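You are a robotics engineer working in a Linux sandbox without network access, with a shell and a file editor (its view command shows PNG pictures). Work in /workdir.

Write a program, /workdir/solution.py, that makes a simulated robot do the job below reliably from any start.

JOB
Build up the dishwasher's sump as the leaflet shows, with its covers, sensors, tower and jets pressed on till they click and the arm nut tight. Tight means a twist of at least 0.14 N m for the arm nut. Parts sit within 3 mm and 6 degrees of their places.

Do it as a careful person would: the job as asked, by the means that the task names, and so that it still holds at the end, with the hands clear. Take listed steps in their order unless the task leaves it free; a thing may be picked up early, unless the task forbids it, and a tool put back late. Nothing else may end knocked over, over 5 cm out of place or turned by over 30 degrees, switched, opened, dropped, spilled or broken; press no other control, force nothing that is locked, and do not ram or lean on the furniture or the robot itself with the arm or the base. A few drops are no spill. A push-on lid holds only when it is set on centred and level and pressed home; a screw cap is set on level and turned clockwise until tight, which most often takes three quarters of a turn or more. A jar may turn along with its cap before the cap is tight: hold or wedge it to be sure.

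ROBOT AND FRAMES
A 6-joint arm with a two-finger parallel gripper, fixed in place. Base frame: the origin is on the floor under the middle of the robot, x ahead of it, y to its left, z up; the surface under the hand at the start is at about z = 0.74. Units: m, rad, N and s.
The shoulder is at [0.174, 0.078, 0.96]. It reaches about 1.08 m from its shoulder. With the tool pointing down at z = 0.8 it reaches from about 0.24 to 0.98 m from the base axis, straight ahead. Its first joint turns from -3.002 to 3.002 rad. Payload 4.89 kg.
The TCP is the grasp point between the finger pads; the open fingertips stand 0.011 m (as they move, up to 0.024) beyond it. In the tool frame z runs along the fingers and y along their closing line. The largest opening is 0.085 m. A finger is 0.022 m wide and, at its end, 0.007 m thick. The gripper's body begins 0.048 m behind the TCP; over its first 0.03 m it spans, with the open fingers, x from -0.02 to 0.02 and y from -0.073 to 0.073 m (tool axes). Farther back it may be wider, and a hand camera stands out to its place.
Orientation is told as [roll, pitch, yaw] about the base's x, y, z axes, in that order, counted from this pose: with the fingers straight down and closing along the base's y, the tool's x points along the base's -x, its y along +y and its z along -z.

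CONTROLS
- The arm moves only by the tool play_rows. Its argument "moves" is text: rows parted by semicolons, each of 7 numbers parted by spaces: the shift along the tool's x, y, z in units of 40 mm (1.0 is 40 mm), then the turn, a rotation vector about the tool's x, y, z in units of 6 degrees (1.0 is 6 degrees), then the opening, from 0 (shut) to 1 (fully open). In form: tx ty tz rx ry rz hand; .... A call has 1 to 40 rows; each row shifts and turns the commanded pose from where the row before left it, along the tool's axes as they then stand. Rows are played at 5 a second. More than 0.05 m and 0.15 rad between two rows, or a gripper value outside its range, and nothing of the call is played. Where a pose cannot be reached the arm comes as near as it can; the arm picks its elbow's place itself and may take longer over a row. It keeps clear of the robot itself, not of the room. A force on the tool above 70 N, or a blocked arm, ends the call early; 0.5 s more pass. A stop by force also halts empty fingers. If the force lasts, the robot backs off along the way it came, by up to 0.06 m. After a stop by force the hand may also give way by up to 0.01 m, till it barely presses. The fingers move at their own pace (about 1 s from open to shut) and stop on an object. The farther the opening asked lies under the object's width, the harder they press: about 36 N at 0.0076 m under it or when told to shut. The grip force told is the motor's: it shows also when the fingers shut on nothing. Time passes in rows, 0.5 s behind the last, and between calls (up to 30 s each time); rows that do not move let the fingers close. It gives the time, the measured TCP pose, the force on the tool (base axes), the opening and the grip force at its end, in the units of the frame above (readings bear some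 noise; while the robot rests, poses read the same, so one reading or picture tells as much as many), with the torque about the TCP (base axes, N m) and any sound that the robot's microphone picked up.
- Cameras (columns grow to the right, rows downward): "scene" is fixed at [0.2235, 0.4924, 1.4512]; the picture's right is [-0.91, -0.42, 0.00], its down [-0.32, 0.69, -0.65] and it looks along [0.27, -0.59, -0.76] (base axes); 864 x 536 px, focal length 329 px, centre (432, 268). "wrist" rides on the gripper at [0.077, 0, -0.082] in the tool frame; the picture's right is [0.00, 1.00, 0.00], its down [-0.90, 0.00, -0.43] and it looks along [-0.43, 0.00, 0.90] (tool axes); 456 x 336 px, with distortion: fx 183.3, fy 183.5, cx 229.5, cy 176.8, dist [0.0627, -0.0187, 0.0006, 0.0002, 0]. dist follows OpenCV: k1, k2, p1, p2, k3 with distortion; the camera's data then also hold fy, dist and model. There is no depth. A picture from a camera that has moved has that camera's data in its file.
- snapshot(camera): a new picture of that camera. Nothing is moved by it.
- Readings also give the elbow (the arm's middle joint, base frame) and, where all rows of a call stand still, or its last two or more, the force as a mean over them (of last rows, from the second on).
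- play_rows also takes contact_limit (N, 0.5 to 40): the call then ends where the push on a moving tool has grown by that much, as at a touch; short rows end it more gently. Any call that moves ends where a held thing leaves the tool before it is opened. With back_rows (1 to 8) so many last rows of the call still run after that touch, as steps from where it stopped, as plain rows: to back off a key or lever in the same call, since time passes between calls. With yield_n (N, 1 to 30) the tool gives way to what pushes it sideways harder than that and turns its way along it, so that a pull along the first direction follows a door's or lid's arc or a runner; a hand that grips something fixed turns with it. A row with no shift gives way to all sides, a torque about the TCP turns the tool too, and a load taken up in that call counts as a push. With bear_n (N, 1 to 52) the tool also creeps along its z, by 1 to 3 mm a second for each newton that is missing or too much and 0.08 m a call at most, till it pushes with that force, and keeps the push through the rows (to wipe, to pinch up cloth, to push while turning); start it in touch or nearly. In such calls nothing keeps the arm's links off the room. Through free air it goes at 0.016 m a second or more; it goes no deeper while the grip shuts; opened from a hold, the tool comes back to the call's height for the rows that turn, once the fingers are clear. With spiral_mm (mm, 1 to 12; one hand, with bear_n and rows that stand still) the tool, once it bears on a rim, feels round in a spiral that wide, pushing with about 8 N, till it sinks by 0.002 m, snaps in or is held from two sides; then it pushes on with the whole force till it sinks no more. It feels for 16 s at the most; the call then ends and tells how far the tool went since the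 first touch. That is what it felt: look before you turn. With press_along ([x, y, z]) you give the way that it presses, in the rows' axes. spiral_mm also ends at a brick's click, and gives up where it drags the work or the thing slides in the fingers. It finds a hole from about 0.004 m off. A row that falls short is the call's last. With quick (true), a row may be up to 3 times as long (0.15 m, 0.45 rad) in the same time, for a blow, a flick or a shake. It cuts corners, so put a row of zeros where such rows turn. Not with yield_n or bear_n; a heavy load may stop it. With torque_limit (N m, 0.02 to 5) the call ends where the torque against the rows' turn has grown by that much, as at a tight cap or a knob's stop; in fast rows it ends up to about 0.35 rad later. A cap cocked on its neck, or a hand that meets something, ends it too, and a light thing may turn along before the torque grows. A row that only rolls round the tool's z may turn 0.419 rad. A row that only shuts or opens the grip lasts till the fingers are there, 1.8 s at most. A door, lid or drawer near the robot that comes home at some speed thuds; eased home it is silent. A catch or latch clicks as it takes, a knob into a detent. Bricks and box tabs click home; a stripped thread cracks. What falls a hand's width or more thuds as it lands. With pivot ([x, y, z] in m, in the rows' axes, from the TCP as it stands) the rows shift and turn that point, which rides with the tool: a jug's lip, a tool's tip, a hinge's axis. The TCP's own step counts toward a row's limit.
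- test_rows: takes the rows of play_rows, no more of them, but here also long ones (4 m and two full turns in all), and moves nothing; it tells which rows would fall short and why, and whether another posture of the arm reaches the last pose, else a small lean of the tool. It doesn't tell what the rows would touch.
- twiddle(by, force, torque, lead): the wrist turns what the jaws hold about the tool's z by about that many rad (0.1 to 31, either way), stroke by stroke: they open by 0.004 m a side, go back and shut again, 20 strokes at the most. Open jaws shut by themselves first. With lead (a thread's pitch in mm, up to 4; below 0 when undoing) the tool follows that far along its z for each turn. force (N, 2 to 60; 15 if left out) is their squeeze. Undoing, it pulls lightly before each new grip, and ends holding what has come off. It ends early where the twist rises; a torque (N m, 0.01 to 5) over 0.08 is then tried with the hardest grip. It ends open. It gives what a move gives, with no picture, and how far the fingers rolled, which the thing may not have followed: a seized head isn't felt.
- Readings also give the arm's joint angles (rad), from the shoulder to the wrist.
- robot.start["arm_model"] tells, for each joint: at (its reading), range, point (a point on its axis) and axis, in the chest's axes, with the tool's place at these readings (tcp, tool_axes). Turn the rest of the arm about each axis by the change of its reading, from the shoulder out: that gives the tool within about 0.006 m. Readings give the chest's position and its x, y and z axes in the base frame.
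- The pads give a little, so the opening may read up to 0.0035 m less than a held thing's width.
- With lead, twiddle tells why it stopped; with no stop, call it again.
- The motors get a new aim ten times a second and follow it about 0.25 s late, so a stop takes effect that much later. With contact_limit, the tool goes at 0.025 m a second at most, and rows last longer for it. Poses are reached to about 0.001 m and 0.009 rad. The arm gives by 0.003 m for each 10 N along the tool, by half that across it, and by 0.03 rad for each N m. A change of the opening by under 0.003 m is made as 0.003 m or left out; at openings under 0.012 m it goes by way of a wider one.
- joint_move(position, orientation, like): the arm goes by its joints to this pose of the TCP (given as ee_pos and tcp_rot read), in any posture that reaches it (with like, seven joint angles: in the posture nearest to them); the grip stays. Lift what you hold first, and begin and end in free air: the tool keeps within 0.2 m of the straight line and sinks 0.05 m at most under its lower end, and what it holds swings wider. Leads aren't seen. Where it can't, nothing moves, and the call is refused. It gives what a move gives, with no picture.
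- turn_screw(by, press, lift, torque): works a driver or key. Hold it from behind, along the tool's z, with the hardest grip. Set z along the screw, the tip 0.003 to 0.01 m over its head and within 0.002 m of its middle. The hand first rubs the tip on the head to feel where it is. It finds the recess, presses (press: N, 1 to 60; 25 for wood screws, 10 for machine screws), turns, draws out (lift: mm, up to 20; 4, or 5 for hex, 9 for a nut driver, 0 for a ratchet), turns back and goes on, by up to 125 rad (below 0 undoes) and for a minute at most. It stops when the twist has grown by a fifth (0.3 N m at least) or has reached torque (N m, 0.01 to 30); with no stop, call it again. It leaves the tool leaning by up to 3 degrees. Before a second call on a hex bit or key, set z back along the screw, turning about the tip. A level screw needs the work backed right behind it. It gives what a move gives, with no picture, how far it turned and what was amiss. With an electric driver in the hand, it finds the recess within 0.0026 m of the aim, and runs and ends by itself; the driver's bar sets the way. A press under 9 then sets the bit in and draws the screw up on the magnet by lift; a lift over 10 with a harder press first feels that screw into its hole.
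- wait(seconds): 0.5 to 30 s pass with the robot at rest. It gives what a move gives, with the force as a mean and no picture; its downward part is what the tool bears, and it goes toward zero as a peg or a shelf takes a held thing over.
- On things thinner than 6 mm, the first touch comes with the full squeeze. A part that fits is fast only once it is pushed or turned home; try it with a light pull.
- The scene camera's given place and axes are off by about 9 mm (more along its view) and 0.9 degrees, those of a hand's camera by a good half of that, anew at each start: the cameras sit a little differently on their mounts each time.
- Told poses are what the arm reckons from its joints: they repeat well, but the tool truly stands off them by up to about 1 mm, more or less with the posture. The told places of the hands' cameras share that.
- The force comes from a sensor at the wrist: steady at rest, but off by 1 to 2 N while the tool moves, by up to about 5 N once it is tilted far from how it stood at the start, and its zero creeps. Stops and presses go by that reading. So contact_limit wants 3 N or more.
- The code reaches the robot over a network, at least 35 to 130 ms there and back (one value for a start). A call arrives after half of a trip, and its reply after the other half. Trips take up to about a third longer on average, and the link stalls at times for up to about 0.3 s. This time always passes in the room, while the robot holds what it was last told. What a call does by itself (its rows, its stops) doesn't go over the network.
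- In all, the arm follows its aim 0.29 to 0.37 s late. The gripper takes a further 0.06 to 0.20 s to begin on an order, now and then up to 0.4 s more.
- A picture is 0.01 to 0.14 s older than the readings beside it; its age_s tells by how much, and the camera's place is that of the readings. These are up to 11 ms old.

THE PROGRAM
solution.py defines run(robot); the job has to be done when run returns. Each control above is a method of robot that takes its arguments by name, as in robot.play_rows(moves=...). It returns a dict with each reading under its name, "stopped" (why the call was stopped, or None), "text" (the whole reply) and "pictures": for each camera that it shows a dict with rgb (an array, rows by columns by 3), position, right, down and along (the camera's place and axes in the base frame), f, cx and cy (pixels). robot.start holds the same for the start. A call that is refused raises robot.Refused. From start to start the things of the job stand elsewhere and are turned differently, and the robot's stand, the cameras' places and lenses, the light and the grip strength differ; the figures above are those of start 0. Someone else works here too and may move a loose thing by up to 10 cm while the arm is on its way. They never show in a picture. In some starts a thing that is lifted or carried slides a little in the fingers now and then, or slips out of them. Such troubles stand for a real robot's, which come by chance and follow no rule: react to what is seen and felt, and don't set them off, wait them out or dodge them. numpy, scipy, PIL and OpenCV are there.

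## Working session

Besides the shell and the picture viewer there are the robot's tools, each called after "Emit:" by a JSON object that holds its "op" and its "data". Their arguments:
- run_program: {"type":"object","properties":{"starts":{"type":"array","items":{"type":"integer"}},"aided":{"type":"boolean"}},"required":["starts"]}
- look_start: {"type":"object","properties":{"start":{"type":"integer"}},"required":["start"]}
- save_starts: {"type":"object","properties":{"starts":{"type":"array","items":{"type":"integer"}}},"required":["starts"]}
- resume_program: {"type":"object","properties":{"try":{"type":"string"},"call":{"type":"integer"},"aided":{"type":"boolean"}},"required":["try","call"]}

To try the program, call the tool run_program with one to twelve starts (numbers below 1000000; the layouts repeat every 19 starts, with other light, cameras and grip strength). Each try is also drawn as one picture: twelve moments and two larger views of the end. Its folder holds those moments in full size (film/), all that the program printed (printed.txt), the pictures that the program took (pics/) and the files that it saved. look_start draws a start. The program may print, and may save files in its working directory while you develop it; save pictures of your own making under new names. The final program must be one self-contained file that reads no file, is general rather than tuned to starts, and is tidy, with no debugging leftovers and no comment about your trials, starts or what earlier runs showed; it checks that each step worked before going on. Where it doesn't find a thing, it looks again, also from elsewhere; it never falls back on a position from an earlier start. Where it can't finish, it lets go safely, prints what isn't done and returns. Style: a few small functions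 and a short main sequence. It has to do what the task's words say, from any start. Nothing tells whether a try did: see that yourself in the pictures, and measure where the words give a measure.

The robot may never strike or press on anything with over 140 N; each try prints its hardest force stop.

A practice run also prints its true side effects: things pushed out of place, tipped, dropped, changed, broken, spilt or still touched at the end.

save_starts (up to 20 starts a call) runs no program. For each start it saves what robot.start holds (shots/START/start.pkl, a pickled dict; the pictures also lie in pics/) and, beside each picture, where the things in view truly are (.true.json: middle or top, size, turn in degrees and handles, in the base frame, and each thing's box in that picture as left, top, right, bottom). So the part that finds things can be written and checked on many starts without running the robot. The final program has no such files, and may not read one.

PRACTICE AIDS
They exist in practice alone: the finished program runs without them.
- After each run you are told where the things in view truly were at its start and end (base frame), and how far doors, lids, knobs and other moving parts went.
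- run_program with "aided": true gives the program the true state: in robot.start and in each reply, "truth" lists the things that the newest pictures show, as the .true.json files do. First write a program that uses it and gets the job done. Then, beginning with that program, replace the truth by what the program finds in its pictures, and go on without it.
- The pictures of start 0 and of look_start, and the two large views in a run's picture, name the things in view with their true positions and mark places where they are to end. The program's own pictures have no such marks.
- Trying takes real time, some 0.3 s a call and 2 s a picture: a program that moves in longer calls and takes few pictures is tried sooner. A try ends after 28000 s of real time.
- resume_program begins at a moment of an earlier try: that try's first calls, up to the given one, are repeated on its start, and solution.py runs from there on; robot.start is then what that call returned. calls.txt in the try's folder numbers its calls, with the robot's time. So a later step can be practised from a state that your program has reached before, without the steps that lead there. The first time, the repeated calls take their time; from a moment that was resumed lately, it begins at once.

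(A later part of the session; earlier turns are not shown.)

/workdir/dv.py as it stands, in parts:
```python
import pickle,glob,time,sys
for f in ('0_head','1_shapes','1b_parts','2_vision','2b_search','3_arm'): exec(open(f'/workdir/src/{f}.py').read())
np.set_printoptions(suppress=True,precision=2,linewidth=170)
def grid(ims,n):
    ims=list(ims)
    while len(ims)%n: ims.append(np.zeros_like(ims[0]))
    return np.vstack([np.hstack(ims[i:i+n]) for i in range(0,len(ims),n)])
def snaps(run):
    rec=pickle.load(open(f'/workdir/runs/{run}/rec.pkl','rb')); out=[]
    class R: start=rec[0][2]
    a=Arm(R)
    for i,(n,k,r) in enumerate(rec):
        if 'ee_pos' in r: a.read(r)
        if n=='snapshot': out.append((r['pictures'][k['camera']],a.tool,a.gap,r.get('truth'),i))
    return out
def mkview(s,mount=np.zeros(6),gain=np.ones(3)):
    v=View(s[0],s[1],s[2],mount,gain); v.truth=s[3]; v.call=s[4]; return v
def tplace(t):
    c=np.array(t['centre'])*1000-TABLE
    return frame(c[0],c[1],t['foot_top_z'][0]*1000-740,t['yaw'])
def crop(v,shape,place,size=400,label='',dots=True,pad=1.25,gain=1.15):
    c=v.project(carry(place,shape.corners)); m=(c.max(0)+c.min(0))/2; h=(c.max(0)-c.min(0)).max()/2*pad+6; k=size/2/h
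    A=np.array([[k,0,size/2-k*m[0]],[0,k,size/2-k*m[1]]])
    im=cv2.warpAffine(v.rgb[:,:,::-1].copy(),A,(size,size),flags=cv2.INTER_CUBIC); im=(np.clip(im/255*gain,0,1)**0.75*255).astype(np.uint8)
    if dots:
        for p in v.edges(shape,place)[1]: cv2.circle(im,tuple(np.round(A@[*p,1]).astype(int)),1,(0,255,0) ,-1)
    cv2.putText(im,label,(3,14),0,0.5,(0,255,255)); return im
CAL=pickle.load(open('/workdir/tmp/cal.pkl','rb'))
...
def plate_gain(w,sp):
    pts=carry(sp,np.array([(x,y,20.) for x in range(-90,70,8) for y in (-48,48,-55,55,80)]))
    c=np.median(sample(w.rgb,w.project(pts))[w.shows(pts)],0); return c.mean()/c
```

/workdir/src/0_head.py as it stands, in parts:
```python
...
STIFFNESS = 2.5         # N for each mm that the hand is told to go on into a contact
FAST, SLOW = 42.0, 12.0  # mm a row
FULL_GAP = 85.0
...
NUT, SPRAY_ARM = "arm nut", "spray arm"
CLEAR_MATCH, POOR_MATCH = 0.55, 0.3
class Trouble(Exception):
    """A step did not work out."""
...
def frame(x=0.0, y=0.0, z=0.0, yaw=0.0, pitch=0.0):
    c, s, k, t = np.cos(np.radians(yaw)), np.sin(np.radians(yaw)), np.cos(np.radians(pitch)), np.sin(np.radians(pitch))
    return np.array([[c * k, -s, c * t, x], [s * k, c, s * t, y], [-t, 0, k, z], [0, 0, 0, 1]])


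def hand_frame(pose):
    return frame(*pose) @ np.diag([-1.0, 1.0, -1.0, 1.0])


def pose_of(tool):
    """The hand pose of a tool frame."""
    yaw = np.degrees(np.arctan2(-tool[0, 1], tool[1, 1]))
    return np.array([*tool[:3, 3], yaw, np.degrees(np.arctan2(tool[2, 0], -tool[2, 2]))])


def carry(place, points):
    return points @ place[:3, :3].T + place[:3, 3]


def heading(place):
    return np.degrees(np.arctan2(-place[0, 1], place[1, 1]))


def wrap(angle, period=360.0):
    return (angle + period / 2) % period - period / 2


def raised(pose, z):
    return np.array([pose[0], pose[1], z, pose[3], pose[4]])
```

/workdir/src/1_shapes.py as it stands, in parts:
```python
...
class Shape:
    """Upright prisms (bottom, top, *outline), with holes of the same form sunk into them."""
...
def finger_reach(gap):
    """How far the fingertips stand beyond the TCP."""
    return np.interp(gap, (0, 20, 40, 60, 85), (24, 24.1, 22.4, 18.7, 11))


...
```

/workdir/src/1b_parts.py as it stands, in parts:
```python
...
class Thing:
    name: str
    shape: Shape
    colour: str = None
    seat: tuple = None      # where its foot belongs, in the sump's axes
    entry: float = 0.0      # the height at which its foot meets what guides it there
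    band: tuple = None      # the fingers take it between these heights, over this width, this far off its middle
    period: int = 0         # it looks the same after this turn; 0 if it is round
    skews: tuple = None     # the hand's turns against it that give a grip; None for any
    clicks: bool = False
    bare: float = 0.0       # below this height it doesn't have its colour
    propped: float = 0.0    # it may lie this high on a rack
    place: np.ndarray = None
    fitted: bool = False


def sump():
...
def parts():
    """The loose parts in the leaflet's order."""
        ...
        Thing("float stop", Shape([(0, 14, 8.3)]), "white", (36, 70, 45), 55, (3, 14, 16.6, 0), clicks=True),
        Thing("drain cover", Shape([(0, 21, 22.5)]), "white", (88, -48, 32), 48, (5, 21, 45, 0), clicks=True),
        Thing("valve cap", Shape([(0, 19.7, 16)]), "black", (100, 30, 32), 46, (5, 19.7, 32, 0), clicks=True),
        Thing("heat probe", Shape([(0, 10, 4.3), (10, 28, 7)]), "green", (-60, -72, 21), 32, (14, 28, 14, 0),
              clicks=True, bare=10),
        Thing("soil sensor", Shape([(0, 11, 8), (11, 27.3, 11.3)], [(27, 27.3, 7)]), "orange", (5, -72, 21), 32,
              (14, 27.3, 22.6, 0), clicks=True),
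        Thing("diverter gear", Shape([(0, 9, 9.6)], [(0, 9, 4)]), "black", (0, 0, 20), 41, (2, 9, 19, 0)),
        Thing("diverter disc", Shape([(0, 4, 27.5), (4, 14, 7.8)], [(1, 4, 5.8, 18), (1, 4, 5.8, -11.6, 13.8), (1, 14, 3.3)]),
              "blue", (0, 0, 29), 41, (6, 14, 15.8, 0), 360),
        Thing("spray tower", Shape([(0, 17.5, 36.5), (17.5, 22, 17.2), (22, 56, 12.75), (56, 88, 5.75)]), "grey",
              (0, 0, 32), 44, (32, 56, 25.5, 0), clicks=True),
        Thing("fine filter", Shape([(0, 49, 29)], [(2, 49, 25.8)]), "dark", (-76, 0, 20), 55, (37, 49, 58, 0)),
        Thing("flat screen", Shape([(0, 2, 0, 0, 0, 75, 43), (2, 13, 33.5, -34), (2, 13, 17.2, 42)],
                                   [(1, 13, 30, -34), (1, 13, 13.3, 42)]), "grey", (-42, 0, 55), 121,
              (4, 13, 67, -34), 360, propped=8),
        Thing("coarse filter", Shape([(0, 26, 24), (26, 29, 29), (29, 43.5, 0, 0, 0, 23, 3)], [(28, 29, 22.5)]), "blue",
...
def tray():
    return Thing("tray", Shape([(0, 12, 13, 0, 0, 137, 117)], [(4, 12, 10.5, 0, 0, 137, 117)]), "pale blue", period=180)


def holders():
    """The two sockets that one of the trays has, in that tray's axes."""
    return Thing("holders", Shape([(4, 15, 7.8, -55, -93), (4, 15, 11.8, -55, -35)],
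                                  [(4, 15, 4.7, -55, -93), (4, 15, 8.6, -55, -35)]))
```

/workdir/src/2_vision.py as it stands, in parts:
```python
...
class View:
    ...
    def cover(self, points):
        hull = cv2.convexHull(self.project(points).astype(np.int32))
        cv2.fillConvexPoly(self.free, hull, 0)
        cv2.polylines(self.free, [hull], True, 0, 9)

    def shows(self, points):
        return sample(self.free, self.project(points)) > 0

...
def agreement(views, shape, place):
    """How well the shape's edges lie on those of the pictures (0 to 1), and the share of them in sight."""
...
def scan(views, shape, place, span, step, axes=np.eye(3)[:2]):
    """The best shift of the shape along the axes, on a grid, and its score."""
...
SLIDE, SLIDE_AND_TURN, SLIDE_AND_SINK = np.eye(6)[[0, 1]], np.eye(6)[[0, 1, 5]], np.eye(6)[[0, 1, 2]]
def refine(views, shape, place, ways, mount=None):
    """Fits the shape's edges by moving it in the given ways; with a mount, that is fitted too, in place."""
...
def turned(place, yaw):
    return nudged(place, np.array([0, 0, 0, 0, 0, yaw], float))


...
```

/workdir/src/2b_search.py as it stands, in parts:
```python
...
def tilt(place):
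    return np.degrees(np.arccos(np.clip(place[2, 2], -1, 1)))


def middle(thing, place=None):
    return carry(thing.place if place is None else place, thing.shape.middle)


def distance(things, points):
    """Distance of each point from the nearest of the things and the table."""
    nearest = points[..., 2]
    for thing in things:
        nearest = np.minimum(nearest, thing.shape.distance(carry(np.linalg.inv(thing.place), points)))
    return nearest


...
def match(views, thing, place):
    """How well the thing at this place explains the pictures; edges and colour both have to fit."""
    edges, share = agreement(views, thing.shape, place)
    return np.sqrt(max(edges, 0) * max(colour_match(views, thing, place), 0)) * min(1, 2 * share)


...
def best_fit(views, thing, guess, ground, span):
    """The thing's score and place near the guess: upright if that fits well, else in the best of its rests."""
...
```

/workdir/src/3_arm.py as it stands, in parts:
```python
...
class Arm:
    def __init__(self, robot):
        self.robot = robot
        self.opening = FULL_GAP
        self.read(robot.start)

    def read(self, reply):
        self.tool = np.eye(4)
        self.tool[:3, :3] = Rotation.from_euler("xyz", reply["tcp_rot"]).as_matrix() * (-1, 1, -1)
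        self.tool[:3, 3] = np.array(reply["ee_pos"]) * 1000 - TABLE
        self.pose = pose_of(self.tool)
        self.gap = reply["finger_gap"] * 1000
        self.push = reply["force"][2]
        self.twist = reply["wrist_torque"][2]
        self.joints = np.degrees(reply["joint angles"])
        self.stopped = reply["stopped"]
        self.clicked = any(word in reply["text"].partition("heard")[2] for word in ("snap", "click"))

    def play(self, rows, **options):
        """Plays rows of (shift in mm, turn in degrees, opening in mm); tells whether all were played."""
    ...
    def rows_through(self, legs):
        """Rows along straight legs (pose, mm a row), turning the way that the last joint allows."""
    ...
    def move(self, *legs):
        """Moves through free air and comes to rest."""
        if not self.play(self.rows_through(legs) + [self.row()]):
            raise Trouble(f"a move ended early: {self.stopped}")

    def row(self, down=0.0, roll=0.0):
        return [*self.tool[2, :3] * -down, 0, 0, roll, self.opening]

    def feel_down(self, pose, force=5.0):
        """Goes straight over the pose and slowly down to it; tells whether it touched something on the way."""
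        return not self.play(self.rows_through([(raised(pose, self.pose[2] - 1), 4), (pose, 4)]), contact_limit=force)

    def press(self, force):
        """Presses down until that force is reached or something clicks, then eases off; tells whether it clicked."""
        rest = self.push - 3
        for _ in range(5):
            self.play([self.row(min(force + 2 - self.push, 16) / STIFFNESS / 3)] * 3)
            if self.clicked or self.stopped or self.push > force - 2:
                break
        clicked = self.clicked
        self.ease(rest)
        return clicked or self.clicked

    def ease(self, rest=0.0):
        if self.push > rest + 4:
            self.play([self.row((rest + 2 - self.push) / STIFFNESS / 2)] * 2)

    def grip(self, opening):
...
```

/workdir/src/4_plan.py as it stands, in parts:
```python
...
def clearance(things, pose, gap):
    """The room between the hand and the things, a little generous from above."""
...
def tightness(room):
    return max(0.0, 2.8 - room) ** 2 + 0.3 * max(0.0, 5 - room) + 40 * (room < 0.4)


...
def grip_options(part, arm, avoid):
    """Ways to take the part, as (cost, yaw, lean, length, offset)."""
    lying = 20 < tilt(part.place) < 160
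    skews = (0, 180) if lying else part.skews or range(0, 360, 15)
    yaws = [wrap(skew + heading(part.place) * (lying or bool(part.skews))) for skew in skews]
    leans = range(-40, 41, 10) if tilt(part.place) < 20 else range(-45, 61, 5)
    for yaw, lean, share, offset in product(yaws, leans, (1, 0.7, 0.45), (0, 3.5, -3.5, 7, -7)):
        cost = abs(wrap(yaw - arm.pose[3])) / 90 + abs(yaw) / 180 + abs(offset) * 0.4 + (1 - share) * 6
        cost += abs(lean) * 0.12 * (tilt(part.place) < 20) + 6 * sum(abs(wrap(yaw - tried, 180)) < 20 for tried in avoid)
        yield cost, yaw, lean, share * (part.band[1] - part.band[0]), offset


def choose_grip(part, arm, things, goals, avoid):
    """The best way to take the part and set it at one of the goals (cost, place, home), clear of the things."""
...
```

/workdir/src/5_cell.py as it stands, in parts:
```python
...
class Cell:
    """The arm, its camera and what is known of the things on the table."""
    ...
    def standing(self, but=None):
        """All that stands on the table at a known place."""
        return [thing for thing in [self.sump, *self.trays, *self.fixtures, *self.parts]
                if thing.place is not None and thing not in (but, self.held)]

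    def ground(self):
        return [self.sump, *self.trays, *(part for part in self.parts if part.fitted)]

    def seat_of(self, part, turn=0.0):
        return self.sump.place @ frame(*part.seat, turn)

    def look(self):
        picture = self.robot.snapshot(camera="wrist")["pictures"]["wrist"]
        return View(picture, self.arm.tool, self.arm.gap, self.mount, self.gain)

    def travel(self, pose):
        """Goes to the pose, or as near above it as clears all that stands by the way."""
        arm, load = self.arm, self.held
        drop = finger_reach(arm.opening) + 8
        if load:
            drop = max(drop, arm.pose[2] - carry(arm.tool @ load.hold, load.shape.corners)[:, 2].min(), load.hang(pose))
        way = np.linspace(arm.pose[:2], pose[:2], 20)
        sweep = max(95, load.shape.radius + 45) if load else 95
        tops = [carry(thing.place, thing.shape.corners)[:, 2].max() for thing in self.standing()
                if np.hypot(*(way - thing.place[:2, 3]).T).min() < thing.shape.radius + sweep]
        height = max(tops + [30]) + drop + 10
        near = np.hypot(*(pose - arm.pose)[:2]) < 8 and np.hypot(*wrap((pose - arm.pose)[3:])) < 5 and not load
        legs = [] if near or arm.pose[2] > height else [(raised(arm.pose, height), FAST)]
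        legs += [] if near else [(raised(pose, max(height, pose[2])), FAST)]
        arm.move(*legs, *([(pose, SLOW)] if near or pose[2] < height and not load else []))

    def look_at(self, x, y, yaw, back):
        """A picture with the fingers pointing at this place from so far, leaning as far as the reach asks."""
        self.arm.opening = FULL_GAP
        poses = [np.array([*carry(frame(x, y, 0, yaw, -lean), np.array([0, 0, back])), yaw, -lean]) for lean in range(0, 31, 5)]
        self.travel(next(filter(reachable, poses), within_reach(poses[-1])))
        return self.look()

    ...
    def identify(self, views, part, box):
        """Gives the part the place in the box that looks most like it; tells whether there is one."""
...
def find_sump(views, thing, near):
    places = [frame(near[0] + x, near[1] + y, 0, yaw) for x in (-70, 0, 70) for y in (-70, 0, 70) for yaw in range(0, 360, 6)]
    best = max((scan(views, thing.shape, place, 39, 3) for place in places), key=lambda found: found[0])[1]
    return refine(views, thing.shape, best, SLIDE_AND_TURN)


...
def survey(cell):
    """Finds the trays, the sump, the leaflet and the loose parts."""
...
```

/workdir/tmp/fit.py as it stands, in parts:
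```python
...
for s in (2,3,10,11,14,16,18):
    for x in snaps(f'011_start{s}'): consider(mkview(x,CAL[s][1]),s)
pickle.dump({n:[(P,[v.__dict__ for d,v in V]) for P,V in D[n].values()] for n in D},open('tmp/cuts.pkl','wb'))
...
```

```bash
cd /workdir && python - <<'E'
s=open('src/5_cell.py').read()
a=s.index('    def travel('); b=s.index('    def look_at(')
s=s[:a]+'''    def travel(self, pose):
        """Goes to the pose over all that stands by the way; with a load it stays that high above it."""
        arm, load = self.arm, self.held
        lowest, sweep = np.array([(x, 0, finger_reach(min(arm.gap, arm.opening))) for x in (-11, 11)]), 95
        if load:
            lowest, sweep = np.vstack([lowest, carry(load.hold, load.shape.corners)]), max(95, load.shape.radius + 45)
        way = np.linspace(arm.pose, pose, 20)
        drop = -min(carry(hand_frame((0, 0, 0, 0, lean)), lowest)[:, 2].min() for lean in way[:, 4])
        tops = [top_of(thing) for thing in self.standing()
                if np.hypot(*(way[:, :2] - thing.place[:2, 3]).T).min() < thing.shape.radius + sweep]
        height = max(tops + [30]) + drop + 12
        if not load and np.abs(wrap(pose - arm.pose)[[0, 1, 3, 4]]).max() < 4:
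            return arm.move((pose, SLOW))
        legs = [(raised(arm.pose, min(height, arm.pose[2] + 24)), SLOW), (raised(arm.pose, height), FAST)]
        legs = legs * int(arm.pose[2] < height) + [(raised(pose, max(height, pose[2])), FAST)]
        arm.move(*legs, *[(pose, SLOW)] * int(pose[2] < height and not load))

'''+s[b:]
open('src/5_cell.py','w').write(s)
s=open('src/2b_search.py').read()
s=s.replace('''def distance(things''','''def top_of(thing):
    return carry(thing.place, thing.shape.corners)[:, 2].max()


def distance(things''')
open('src/2b_search.py','w').write(s)
s=open('src/1b_parts.py').read()
s=s.replace('''    fitted: bool = False
''','''    hold: np.ndarray = None  # its place in the tool frame while it is carried
    fitted: bool = False
''')
open('src/1b_parts.py','w').write(s)
s=open('src/3_arm.py').read()
s=s.replace('''        self.opening = FULL_GAP
        self.read(robot.start)''','''        self.opening, self.clicked = FULL_GAP, False
        self.read(robot.start)''')
s=s.replace('self.clicked = any(','self.clicked |= any(')
s=s.replace('''        """Presses down until that force is reached or something clicks, then eases off; tells whether it clicked."""
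        rest = self.push - 3
        for _ in range(5):
            self.play([self.row(min(force + 2 - self.push, 16) / STIFFNESS / 3)] * 3)
            if self.clicked or self.stopped or self.push > force - 2:
                break
        clicked = self.clicked
        self.ease(rest)
        return clicked or self.clicked

    def ease(self, rest=0.0):
        if self.push > rest + 4:
            self.play([self.row((rest + 2 - self.push) / STIFFNESS / 2)] * 2)
''','''        """Presses down until that force is reached or something clicks, then eases off."""
        for _ in range(6):
            if self.clicked or self.push > force - 2:
                break
            if not self.play([self.row(min(force + 1 - self.push, 13) / STIFFNESS / 3)] * 3):
                break
        self.ease()

    def ease(self):
        if self.push > 5:
            self.play([self.row((2 - self.push) / STIFFNESS / 2)] * 2)

    def feel_round(self):
        """Feels in a spiral for the way on down."""
        self.play([self.row()] * 3, bear_n=10, spiral_mm=3, press_along=(-self.tool[2, :3]).tolist())
        self.ease()
''')
open('src/3_arm.py','w').write(s)
E
cat > src/6_steps.py <<'E'


# ---------------------------------------------------------------- taking a part

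def hunt(cell, part, near):
    """Looks for a part that is not where it was: first round that point, then all over the table."""
    box = cell.box()
    if near is not None:
        views = [cell.look_at(near[0] + x, near[1] + y, 0, 170) for x, y in ((-40, -50), (-40, 50))]
        if cell.identify(views, part, np.clip([near[:2] - 170, near[:2] + 170], *box)):
            return
    views = [cell.look_at(x, y, 0, 190) for x in (box[0, 0] + 110, box[0, 0] + 290) for y in np.linspace(*box[:, 1] + (130, -130), 5)]
    if not cell.identify(views, part, box):
        raise Trouble("it is nowhere to be seen")


def free_spots(cell, part):
    """Places on the bare table in front of the trays, the nearest first."""
    low, high = cell.box()
    spots = np.array(list(product(low[0] + np.array([40, 0]), np.arange(low[1] + 240, high[1] - 240, 50), [6])), float)
    spots = spots[distance(cell.standing(part), spots + (0, 0, 1e3)) > 0]
    room = np.min([np.hypot(*(spots - thing.place[:3, 3])[:, :2].T) - thing.shape.radius for thing in cell.standing(part)
                   if thing not in cell.trays], 0)
    order = np.argsort(np.hypot(*(spots - part.place[:3, 3])[:, :2].T) + 50 * np.maximum(part.shape.radius + 45 - room, 0))
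    return spots[order[:2], :2]


def goals_for(cell, part):
    """Where the part may go next, as (cost, place, home): its seat, or else a spot where it is better to take."""
    goals = [(0, cell.seat_of(part, turn), True) for turn in range(0, 360, part.period or 15)]
    rests = [(15, 0, 0)] + [(30, pitch, height) for pitch, height in part.shape.rests() if pitch < 120 < tilt(part.place)]
    for (x, y), (cost, pitch, height), yaw in product(free_spots(cell, part), rests, range(0, 360, 30)):
        goals.append((cost, frame(x, y, height, yaw, pitch), False))
    return goals


def plan(cell, part, avoid):
    grip = choose_grip(part, cell.arm, cell.standing(part) + [cell.leaflet], goals_for(cell, part), avoid)
    if grip is None:
        raise Trouble("the hand has no room to take it")
    return grip


def look_closely(cell, part):
    """Takes a picture, and in it corrects the places of the part and its neighbours; tells whether it was still there."""
    view, before = cell.look(), part.place
    score, place = best_fit([view], part, frame(*middle(part)[:2], 0, heading(before)), cell.ground(), 12)
    print("  close", part.name, round(score, 2), place[:3, 3].round(1), round(heading(place), 1), round(tilt(place)), "shift", (middle(part, place) - middle(part)).round(1))  # dev
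    if score < POOR_MATCH:
        near = middle(part)
        if not cell.identify([view], part, np.clip([near[:2] - 130, near[:2] + 130], *cell.box())):
            hunt(cell, part, near)
        return False
    part.place = place
    for other in cell.parts:
        if other is not part and other.place is not None and not other.fitted and np.linalg.norm(middle(other) - middle(part)) < 70:
            better = refine([view], other.shape, other.place, SLIDE)
            other.place = better if match([view], other, better) > CLEAR_MATCH else other.place
    return np.linalg.norm(middle(part) - middle(part, before)) < 3.5


def approach(cell, part, avoid):
    """Hovers over the part until it is seen lying still under the hand; returns the grip for it."""
    arm, grip = cell.arm, plan(cell, part, avoid)
    for _ in range(6):
        arm.opening = max(grip.opening, 45)
        hover = raised(grip.pose, top_of(part) + 15 + finger_reach(part.band[2]) + 0.1 * abs(grip.pose[4]))
        while clearance(cell.standing(), hover, arm.opening) < 5:
            hover[2] += 5
        cell.travel(hover)
        still = look_closely(cell, part)
        grip = plan(cell, part, avoid)
        if still and np.abs(wrap(grip.pose - hover)[[0, 1, 3, 4]]).max() < 10:
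            return grip
    raise Trouble("it does not stay where it was seen")


def holds(arm, part):
    return -4.2 < arm.gap - part.band[2] < 2.5


def squeeze(arm, part):
    arm.grip(part.band[2] - (12 if part.clicks or part.name == NUT or part.shape.radius > 60 else 6))


def take(cell, part, grip):
    arm = cell.arm
    if arm.opening != grip.opening:
        arm.grip(grip.opening)
    if arm.feel_down(grip.pose, 6) and arm.pose[2] > grip.pose[2] + 2:
        raise Trouble("the fingers met something on the way down")
    squeeze(arm, part)
    if not holds(arm, part):
        raise Trouble("the fingers did not get hold of it")
    part.hold, cell.held = grip.hold.copy(), part
    part.hold[:3, 3] += (grip.pose[:3] - arm.pose[:3]) @ arm.tool[:3, :3] * (1, 0, 1)


def let_go(cell):
    """Opens the fingers a little and draws them up off the part."""
    arm, part = cell.arm, cell.held
    part.place, cell.held = arm.tool @ part.hold, None
    arm.ease()
    arm.grip(part.band[2] + 7)
    arm.move((raised(arm.pose, top_of(part) + 36 + 0.1 * abs(arm.pose[4])), SLOW))


# ---------------------------------------------------------------- fitting a part

def assembly(cell):
    """The shape of the sump with all that is on it."""
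    prisms, holes = [cell.sump.shape.prisms], [cell.sump.shape.holes]
    for part in cell.parts:
        if part.fitted:
            x, y, z = part.seat
            prisms.append(part.shape.prisms + (z, z, 0, x, y, 0, 0, 0))
            holes.append(part.shape.holes + (z, z, 0, x, y, 0, 0, 0))
    return Shape(np.vstack(prisms), np.vstack(holes))


def refit_sump(cell, view):
    """Corrects the place of the sump and of all on it; returns the change."""
    built = replace(cell.sump, shape=assembly(cell))
    place = refine([view], built.shape, scan([view], built.shape, built.place, 4, 1)[1], SLIDE_AND_TURN)
    score = agreement([view], built.shape, place)[0]
    print("  sump", round(score, 2), (place[:2, 3] - built.place[:2, 3]).round(1), round(heading(place) - heading(built.place), 2))  # dev
    if score < 0.22:
        place = max(place, find_sump([view], built, place[:2, 3]), key=lambda place: agreement([view], built.shape, place)[0])
    change = place @ np.linalg.inv(built.place)
    for thing in [cell.sump] + [part for part in cell.parts if part.fitted]:
        thing.place = change @ thing.place
    return change


def check_hold(cell, view):
    """Sees whether the part still sits in the fingers as it was taken."""
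    arm, part = cell.arm, cell.held
    if not holds(arm, part):
        raise Trouble("it slipped out of the fingers")
    place = arm.tool @ part.hold
    axes = arm.tool[:3, :3].T
    ways = np.array([(*axes[0], 0, 0, 0), (*axes[2], 0, 0, 0), (0, 0, 0, *axes[1])] + [(0, 0, 0, 0, 0, 1)] * bool(part.period))
    seen = refine([view], part.shape, scan([view], part.shape, place, 8, 1, axes[[0, 2]])[1], ways)
    print("  hold", part.name, round(match([view], part, place), 2), round(match([view], part, seen), 2), ((middle(part, seen) - middle(part, place)) @ axes.T).round(1), round(tilt(seen), 1), round(wrap(heading(seen) - heading(place)), 1))  # dev
    view.cover(carry(place, part.shape.corners))


def bring_over_seat(cell, part, goal):
    """Carries the part over its seat and finds that anew; returns the seat's place."""
    for _ in range(3):
        cell.travel(pose_of(goal @ np.linalg.inv(part.hold)))
        view, before = cell.look(), goal
        check_hold(cell, view)
        goal = refit_sump(cell, view) @ goal
        if part.name.endswith("jet"):
            rotor = next(other for other in cell.parts if other.name == SPRAY_ARM)
            tries = [scan([view], rotor.shape, turned(rotor.place, yaw), 2, 1) for yaw in range(-20, 21)]
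            rotor.place = refine([view], rotor.shape, max(tries, key=lambda found: found[0])[1], SLIDE_AND_TURN)
            skew = wrap(heading(rotor.place) - heading(cell.sump.place), 180)
            stud = frame(*rotor.place[:2, 3], 0, heading(cell.sump.place) + skew) @ frame(*part.seat)
            print("  stud", round(skew, 2), (stud[:2, 3] - goal[:2, 3]).round(1))  # dev
            goal[:2, 3] = stud[:2, 3]
        if np.linalg.norm(goal[:3, 3] - before[:3, 3]) < 6:
            return goal
    raise Trouble("the sump does not stay where it was seen")


def lower(cell, part, goal, entry):
    """Lowers the held part onto the goal by touch, feeling round where it catches on a rim."""
    arm = cell.arm
    pose = pose_of(goal @ np.linalg.inv(part.hold))
    arm.move((raised(pose, pose[2] + entry + 5 - goal[2, 3]), SLOW))
    for _ in range(3):
        arm.feel_down(raised(pose, pose[2] - 3))
        print("  lowered", part.name, round(arm.pose[2] - pose[2], 1))  # dev
        if arm.pose[2] > pose[2] + 2.2:
            arm.feel_round()
            pose[:2] = arm.pose[:2]
        if arm.pose[2] < pose[2] + 2.2:
            return
    raise Trouble("it does not go down into its place")


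def push_home(cell, part):
    """Presses on the part's top with the shut fingers until it clicks."""
    arm = cell.arm
    top = np.array([*part.place[:2, 3], part.seat[2] + part.shape.height + finger_reach(0)])
    poses = [np.array([*top, yaw, 0]) for yaw in arm.pose[3] + np.array([0, 45, -45, 90, -90, 180])]
    pose = min(filter(reachable, poses), key=lambda pose: tightness(clearance(cell.standing(part), pose, 0)))
    arm.opening = 0
    cell.travel(raised(pose, pose[2] + 12))
    arm.feel_down(raised(pose, pose[2] - 3))
    arm.press(55)
    proud = arm.pose[2] - pose[2]
    print("  pushed", part.name, round(proud, 1), arm.clicked)  # dev
    arm.move((raised(pose, pose[2] + 14), SLOW))
    if not arm.clicked and not abs(proud) < 0.6:
        raise Trouble("it does not click home")


def tighten(cell, nut):
    """Screws the held nut down, stroke by stroke, until it is tight."""
    arm, zero = cell.arm, cell.arm.twist
    lowest = arm.pose[2] - 10.5
    arm.play([arm.row(roll=23)] * int((160 - arm.joints[-1]) // 23), bear_n=4, torque_limit=0.15)
    for _ in range(14):
        while (arm.stopped or abs(arm.twist - zero) > 0.1) and abs(arm.twist - zero) < 0.24 and arm.joints[-1] < 155:
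            arm.play([arm.row(roll=3)] * 2)
        if abs(arm.twist - zero) >= 0.24:
            return
        arm.grip(nut.band[2] + 10)
        arm.play([arm.row(roll=-23)] * int((arm.joints[-1] + 165) // 23))
        zero = arm.twist
        squeeze(arm, nut)
        sink = np.clip((arm.pose[2] - lowest) / 13, 0, 23 / 180)
        arm.play([arm.row(sink, 23)] * 13, torque_limit=0.15)
    raise Trouble("it does not come tight")


def check_seat(cell, part):
    view = cell.look()
    ways = SLIDE_AND_TURN if part.period else SLIDE
    seen = refine([view], part.shape, part.place, ways)
    off = np.linalg.inv(cell.sump.place) @ seen
    print("  seated", part.name, round(match([view], part, seen), 2), (off[:3, 3] - part.seat).round(1), round(wrap(heading(off), part.period or 1), 1))  # dev


def fit(cell, part, goal):
    """Sets the held part into its seat and makes it fast there."""
    arm = cell.arm
    goal = bring_over_seat(cell, part, goal)
    arm.clicked = False
    lower(cell, part, goal, part.entry)
    if part.clicks:
        arm.press(25)
    elif part.name == NUT:
        tighten(cell, part)
    let_go(cell)
    part.place = frame(z=-9.5 * (part.name == NUT)) @ goal
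    if part.clicks and not arm.clicked:
        push_home(cell, part)
    check_seat(cell, part)
    part.fitted = True


def set_aside(cell, part, goal):
    cell.travel(pose_of(goal @ np.linalg.inv(part.hold)))
    pose = pose_of(goal @ np.linalg.inv(part.hold))
    cell.arm.move((raised(pose, pose[2] + 12), SLOW))
    cell.arm.feel_down(raised(pose, pose[2] - 4), 4)
    let_go(cell)
    part.place = goal


def recover(cell, part):
    """Gets the hand free and empty after a step that failed; returns where to look for the part, if it is lost."""
    arm = cell.arm
    arm.ease()
    if cell.held and holds(arm, part):
        part.place = arm.tool @ part.hold
        set_aside(cell, part, frame(*free_spots(cell, part)[0], 0, heading(part.place)))
    elif cell.held:
        part.place, cell.held = None, None
    else:
        arm.grip(max(arm.opening, arm.gap + 6))
        arm.move((raised(arm.pose, arm.pose[2] + 30), SLOW))


def install(cell, part):
    """Takes the part and fits it, trying anew after whatever goes wrong."""
    avoid, near = [], None
    for _ in range(7):
        grip = None
        try:
            if part.place is None:
                hunt(cell, part, near)
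            grip = approach(cell, part, avoid)
            print("  grip", part.name, grip.pose.round(1), grip.opening, grip.home, pose_of(grip.goal @ np.linalg.inv(grip.hold)).round(), grip.hold[:3, 3].round(1))  # dev
            take(cell, part, grip)
            if grip.home:
                return fit(cell, part, grip.goal)
            set_aside(cell, part, grip.goal)
        except Trouble as trouble:
            print(f"{part.name}: {trouble}")
            avoid += [grip.pose[3]] if grip and not cell.held else []
            near = cell.arm.pose[:3]
            recover(cell, part)
    raise Trouble(f"the {part.name} could not be fitted")


def run(robot):
    cell = Cell(robot)
    try:
        survey(cell)
        for part in cell.parts:
            install(cell, part)
        print("The sump is built up.")
    except (Trouble, robot.Refused) as trouble:
        print(f"Stopped: {trouble}. Not fitted: {', '.join(part.name for part in cell.parts if not part.fitted)}.")
    cell.arm.play(cell.arm.rows_through([(raised(cell.arm.pose, max(cell.arm.pose[2], 230)), 2 * SLOW)]))
E
cat > build.sh <<'E'
#!/bin/sh
cd /workdir
cat src/0_head.py src/1_shapes.py src/1b_parts.py src/2_vision.py src/2b_search.py src/3_arm.py src/4_plan.py src/5_cell.py src/6_steps.py > tmp/all.py
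if [ "$1" = final ]; then grep -v '# dev$' tmp/all.py > solution.py; else cat tmp/all.py $1 src/dev.py > solution.py; fi
python -m py_compile solution.py && wc -l solution.py
E
chmod +x build.sh; sed -i "s/'2b_search','3_arm')/'2b_search','3_arm','4_plan','5_cell','6_steps')/" dv.py; ./build.sh
cat > tmp/a.py <<'E'
exec(open('/workdir/dv.py').read())
# offline planner test on surveyed layouts
for s in map(int,sys.argv[1:]):
    S=snaps(f'011_start{s}'); sp,m=CAL[s]; gain=plate_gain(mkview(S[4],m),sp)
    rec=pickle.load(open(f'/workdir/runs/011_start{s}/rec.pkl','rb'))
    class R: start=rec[0][2]
    cell=Cell(R); V=[mkview(S[k],m,gain) for k in range(8)]
    t0=time.time(); g=find_sump(V[:1],cell.sump,sp[:2,3]+(30,-20)); print('sump',g[:2,3]-sp[:2,3],wrap(heading(g)-heading(sp)),time.time()-t0)
    T={t['name']:t for sn in S[:8][::-1] for t in sn[3]}; o=tplace(T['diverter disc'])[:2,3]-(818,-145)
    cell.trays=[replace(tray(),place=frame(*(o+c))) for c in ((710,-120),(710,480))]; cell.sump.place=sp; cell.fixtures=[replace(holders(),place=cell.trays[0].place)]
    cell.leaflet=Thing("leaflet", Shape([(0, 310, 0, 50, 0, 50, 300)]), place=frame(o[0]+710 + 172, o[1]+180, 0, 0, 15))
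    import io,contextlib
    with contextlib.redirect_stdout(io.StringIO()):
        for part in sorted(cell.parts, key=lambda part: -part.shape.radius): cell.identify(V[1:],part,cell.box())
    out=[]
    for p in cell.parts:
        t0=time.time()
        try:
            if p.place is None: raise Trouble('none')
            g=plan(cell,p,[]); put=pose_of(g.goal@np.linalg.inv(g.hold)); th=cell.standing(p)+[cell.leaflet]
            out.append('%s y%.0f l%.0f o%.0f>y%.0f l%.0f %sc%.1f/%.1f %.1fs'%(p.name.split()[-1][:5],g.pose[3],g.pose[4],g.opening-p.band[2],put[3],put[4],'' if g.home else 'SPOT ',clearance(th+[p],g.pose,g.opening),clearance(th,put,p.band[2]+6),time.time()-t0))
        except Trouble as e: out.append(p.name+' '+str(e))
        p.place=cell.seat_of(p); p.fitted=True
    print(s,' | '.join(out),flush=True)
E
(python tmp/a.py 3 4 > tmp/o1 2>&1 & python tmp/a.py 10 18 > tmp/o2 2>&1; wait); cat tmp/o1 tmp/o2
```

```text
1295 solution.py
sump [-0.16 -0.17] -0.00948847245149409 3.979353189468384
3 float y0 l0 o13>y4 l0 c4.6/7.6 0.1s | rotor y-1 l0 o13>y4 l0 c27.1/2.5 0.0s | valve y0 l0 o13>y4 l0 c22.7/2.1 0.3s | float stop the hand has no room to take it | cover y0 l0 o13>y4 l0 c4.6/6.8 0.1s | cap y0 l0 o13>y4 l0 c8.1/7.0 0.1s | heat probe the hand has no room to take it | senso y0 l0 o13>y4 l0 c16.6/5.6 0.1s | gear y0 l0 o13>y4 l0 c4.5/3.6 0.1s | disc y0 l0 o13>y3 l0 c4.2/5.0 0.1s | tower y0 l0 o13>y4 l0 c6.5/66.0 0.1s | filte y0 l0 o13>y4 l0 c6.2/5.1 0.1s | scree y45 l-10 o13>y49 l-10 c4.9/6.8 0.1s | filte y-88 l0 o13>y-86 l0 c4.4/76.5 0.0s | beari y0 l0 o13>y4 l0 c4.1/4.7 0.1s | arm y0 l-10 o13>y-86 l-10 c3.2/16.4 0.0s | nut y0 l0 o13>y154 l0 c5.3/13.3 0.1s | jet y0 l0 o13>y4 l0 c4.6/4.9 0.1s | jet y0 l0 o13>y4 l0 c4.6/4.9 0.0s
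sump [-2.05  0.43] 1.199458999787737 3.830488920211792
4 float y0 l0 o13>y-3 l0 c4.6/7.6 0.1s | rotor y0 l0 o13>y-3 l0 c27.1/2.5 0.0s | valve y0 l0 o13>y-3 l0 c26.7/2.1 0.3s | stop y0 l0 o13>y-3 l0 c4.7/7.8 0.1s | cover y0 l0 o13>y-3 l0 c4.6/6.8 0.0s | cap y0 l0 o13>y-3 l0 c8.1/7.0 0.0s | probe y-47 l-40 o13>y-63 l50 c2.2/4.0 1.6s | senso y0 l0 o13>y-3 l0 c20.6/5.6 0.0s | gear y0 l0 o13>y-3 l0 c4.5/3.6 0.1s | disc y0 l0 o13>y-3 l0 c4.2/5.0 0.1s | tower y0 l0 o13>y-3 l0 c6.5/66.0 0.0s | filte y0 l-10 o13>y-3 l-10 c44.3/3.2 0.1s | scree y45 l-30 o13>y42 l-30 c5.1/5.9 0.4s | filte y-89 l0 o13>y-93 l0 c4.4/76.5 0.0s | beari y90 l0 o13>y87 l0 c2.9/4.7 0.1s | arm y15 l-40 o13>y-78 l-40 c3.8/15.4 0.1s | nut y0 l0 o13>y177 l0 c5.3/13.3 0.0s | jet y-60 l0 o13>y-63 l0 c5.2/4.9 0.3s | second end jet the hand has no room to take it
sump [-0.24 -0.01] -0.0863247483319185 3.894057035446167
10 float y0 l0 o13>y0 l0 c4.6/7.6 0.1s | rotor y-0 l0 o13>y0 l0 c27.1/2.5 0.0s | valve y0 l0 o13>y0 l0 c22.7/2.1 0.3s | stop y0 l0 o13>y0 l0 c4.8/7.8 0.3s | cover y0 l0 o13>y0 l0 c4.6/6.8 0.1s | cap y0 l0 o13>y0 l0 c8.1/7.0 0.1s | probe y43 l-45 o13>y90 l45 c2.9/5.0 1.8s | senso y0 l0 o13>y0 l0 c16.6/5.6 0.1s | gear y0 l0 o13>y0 l0 c4.5/3.6 0.1s | disc y0 l0 o13>y-0 l0 c4.2/5.0 0.1s | tower y0 l0 o13>y0 l0 c6.5/66.0 0.1s | filte y0 l0 o13>y0 l0 c46.3/5.1 0.1s | scree y45 l-20 o13>y45 l-20 c4.7/5.6 0.2s | filte y-90 l0 o13>y-90 l0 c4.4/76.5 0.0s | beari y0 l0 o13>y0 l0 c4.1/4.7 0.1s | arm y15 l-20 o13>y-75 l-20 c2.7/15.6 0.1s | arm nut the hand has no room to take it | jet y-90 l0 o13>y-90 l0 c3.1/4.9 0.4s | jet y0 l0 o13>y0 l0 c4.6/4.9 0.0s
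sump [-0.55 -0.42] -0.17732126066658793 3.4070539474487305
18 float y0 l0 o13>y7 l0 c4.6/7.6 0.1s | rotor y-26 l0 o13>y7 l0 c6.5/2.5 0.0s | valve y0 l0 o13>y7 l0 c22.7/2.1 0.3s | stop y0 l0 o13>y7 l0 c5.3/7.8 0.0s | cover y0 l0 o13>y7 l0 c4.6/6.8 0.0s | cap y0 l0 o13>y7 l0 c5.2/7.0 0.0s | probe y115 l55 o13>y112 l-35 c2.4/4.8 1.7s | senso y0 l0 o13>y7 l0 c20.6/5.6 0.0s | gear y0 l0 o13>y7 l0 c4.5/3.6 0.1s | disc y0 l0 o13>y7 l0 c4.2/5.0 0.0s | tower y0 l0 o13>y7 l0 c6.5/66.0 0.0s | filte y0 l-10 o13>y7 l-10 c44.3/3.2 0.1s | scree y60 l-30 o13>y68 l-30 c4.0/5.5 0.4s | filte y-5 l0 o13>y-83 l0 c4.4/76.5 0.0s | beari y0 l0 o13>y7 l0 c4.1/4.7 0.1s | arm y15 l-30 o13>y-68 l-30 c3.1/14.9 0.1s | nut y90 l0 o6>y172 l0 c3.1/13.3 0.7s | jet y0 l0 o13>y7 l0 c4.6/4.9 0.0s | jet y0 l0 o13>y7 l0 c4.6/4.9 0.0s
```

```bash
cd /workdir && python - <<'E'
s=open('src/6_steps.py').read()
a=s.index('def approach('); b=s.index('def holds(')
s=s[:a]+'''def for_viewing(pose):
    """The pose with the camera no lower than the reach asks."""
    poses = [np.array([*pose[:4], lean]) for lean in np.linspace(max(pose[4], 0), pose[4], 5)]
    return next(filter(reachable, poses), pose)


def hover(cell, part, pose):
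    pose = raised(pose, top_of(part) + 15 + finger_reach(part.band[2]) + 0.1 * abs(pose[4]))
    while clearance(cell.standing(), pose, cell.arm.opening) < 5:
        pose[2] += 5
    if np.abs(wrap(pose - cell.arm.pose)).max() > 4:
        cell.travel(pose)


def approach(cell, part, avoid):
    """Hovers over the part until it is seen lying still under the hand; returns the grip for it."""
    grip = plan(cell, part, avoid)
    for _ in range(6):
        cell.arm.opening = max(grip.opening, 45)
        hover(cell, part, for_viewing(grip.pose))
        still = look_closely(cell, part)
        grip = plan(cell, part, avoid)
        if still:
            hover(cell, part, grip.pose)
            return grip
    raise Trouble("it does not stay where it was seen")


'''+s[b:]
s=s.replace('''        cell.travel(pose_of(goal @ np.linalg.inv(part.hold)))
        view, before''','''        cell.travel(for_viewing(pose_of(goal @ np.linalg.inv(part.hold))))
        view, before''')
s=s.replace('''def lower(cell, part, goal, entry):''','''def lower(cell, part, goal):''')
s=s.replace('''    arm.move((raised(pose, pose[2] + entry + 5 - goal[2, 3]), SLOW))''','''    if abs(pose[4] - arm.pose[4]) > 3:
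        cell.travel(pose)
    arm.move((raised(pose, pose[2] + part.entry + 5 - goal[2, 3]), SLOW))''')
s=s.replace("lower(cell, part, goal, part.entry)","lower(cell, part, goal)")
open('src/6_steps.py','w').write(s)
s=open('src/4_plan.py').read()
s=s.replace("abs(lean) * 0.12 * (tilt(part.place) < 20)","max(0.1 * lean, -0.2 * lean) * (tilt(part.place) < 20)")
open('src/4_plan.py','w').write(s)
E
cat >> dv.py <<'E'
import io,contextlib
def offline(s,ident=True):
    S=snaps(f'011_start{s}'); sp,m=CAL[s]; gain=plate_gain(mkview(S[4],m),sp)
    rec=pickle.load(open(f'/workdir/runs/011_start{s}/rec.pkl','rb'))
    class R: start=rec[0][2]
    cell=Cell(R); V=[mkview(S[k],m,gain) for k in range(8)]; cell.mount,cell.gain=m,gain
    T={t['name']:t for sn in S[:8][::-1] for t in sn[3]}; o=tplace(T['diverter disc'])[:2,3]-(818,-145)
    cell.trays=[replace(tray(),place=frame(*(o+c))) for c in ((710,-120),(710,480))]; cell.sump.place=sp; cell.fixtures=[replace(holders(),place=cell.trays[0].place)]
    cell.leaflet=Thing("leaflet", Shape([(0, 310, 0, 50, 0, 50, 300)]), place=frame(o[0]+710 + 172, o[1]+180, 0, 0, 15))
    if ident:
      with contextlib.redirect_stdout(io.StringIO()):
        for part in sorted(cell.parts, key=lambda part: -part.shape.radius): cell.identify(V[1:],part,cell.box())
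    return cell,V,S,T
E
cat > tmp/a.py <<'E'
exec(open('/workdir/dv.py').read())
ims=[]
for s,names in ((3,('float stop','heat probe')),(4,('first end jet','second end jet'))):
    cell,V,S,T=offline(s)
    for p in cell.parts:
        if p.name in names:
            print(s,p.name,p.place[:3,3],heading(p.place),tilt(p.place),T.get(p.name))
            cell.identify(V[1:],p,cell.box())
            for v in V[1:]:
                if v.shows(carry(p.place,p.shape.corners)).mean()>.3: ims.append(crop(v,p.shape,p.place,225,p.name,pad=3))
    if s==3:
        for k in (8,12): v=mkview(S[k],cell.mount,cell.gain); p=cell.parts[6]; ims.append(crop(v,p.shape,p.place,225,'close',pad=3))
cv2.imwrite('tmp/a.jpg',grid(ims,8))
E
python tmp/a.py 2>&1 | sed 's/np.float64//g'
```

```text
3 float stop [939.5  460.45   8.3 ] -91.54892253891157 90.00000250447806 {'name': 'float stop', 'centre': [0.726, -0.102, 0.751], 'size': [0.017, 0.017, 0.014], 'yaw': -32.0, 'tilt': 0, 'foot_top_z': [0.744, 0.758]}
  identify float stop [((0.34), [940.0, 460.0, 8.0], 90)]
3 heat probe [676.12 -87.23  11.  ] 6.06773762883969 90.00000250447806 {'name': 'heat probe', 'centre': [0.69, -0.085, 0.751], 'size': [0.014, 0.014, 0.028], 'yaw': 169.0, 'tilt': 90, 'foot_top_z': [0.744, 0.758]}
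  identify heat probe [((0.41), [676.0, -87.0, 11.0], 90)]
4 first end jet [563.28 217.39   0.  ] -0.0 0.0 None
  identify first end jet [((0.67), [563.0, 217.0, 0.0], 0)]
4 second end jet [590.03  84.77  17.  ] -0.35570415993534377 179.99999914622634 None
  identify second end jet [((0.47), [590.0, 85.0, 17.0], 180), ((0.47), [590.0, 85.0, 17.0], 180)]
```

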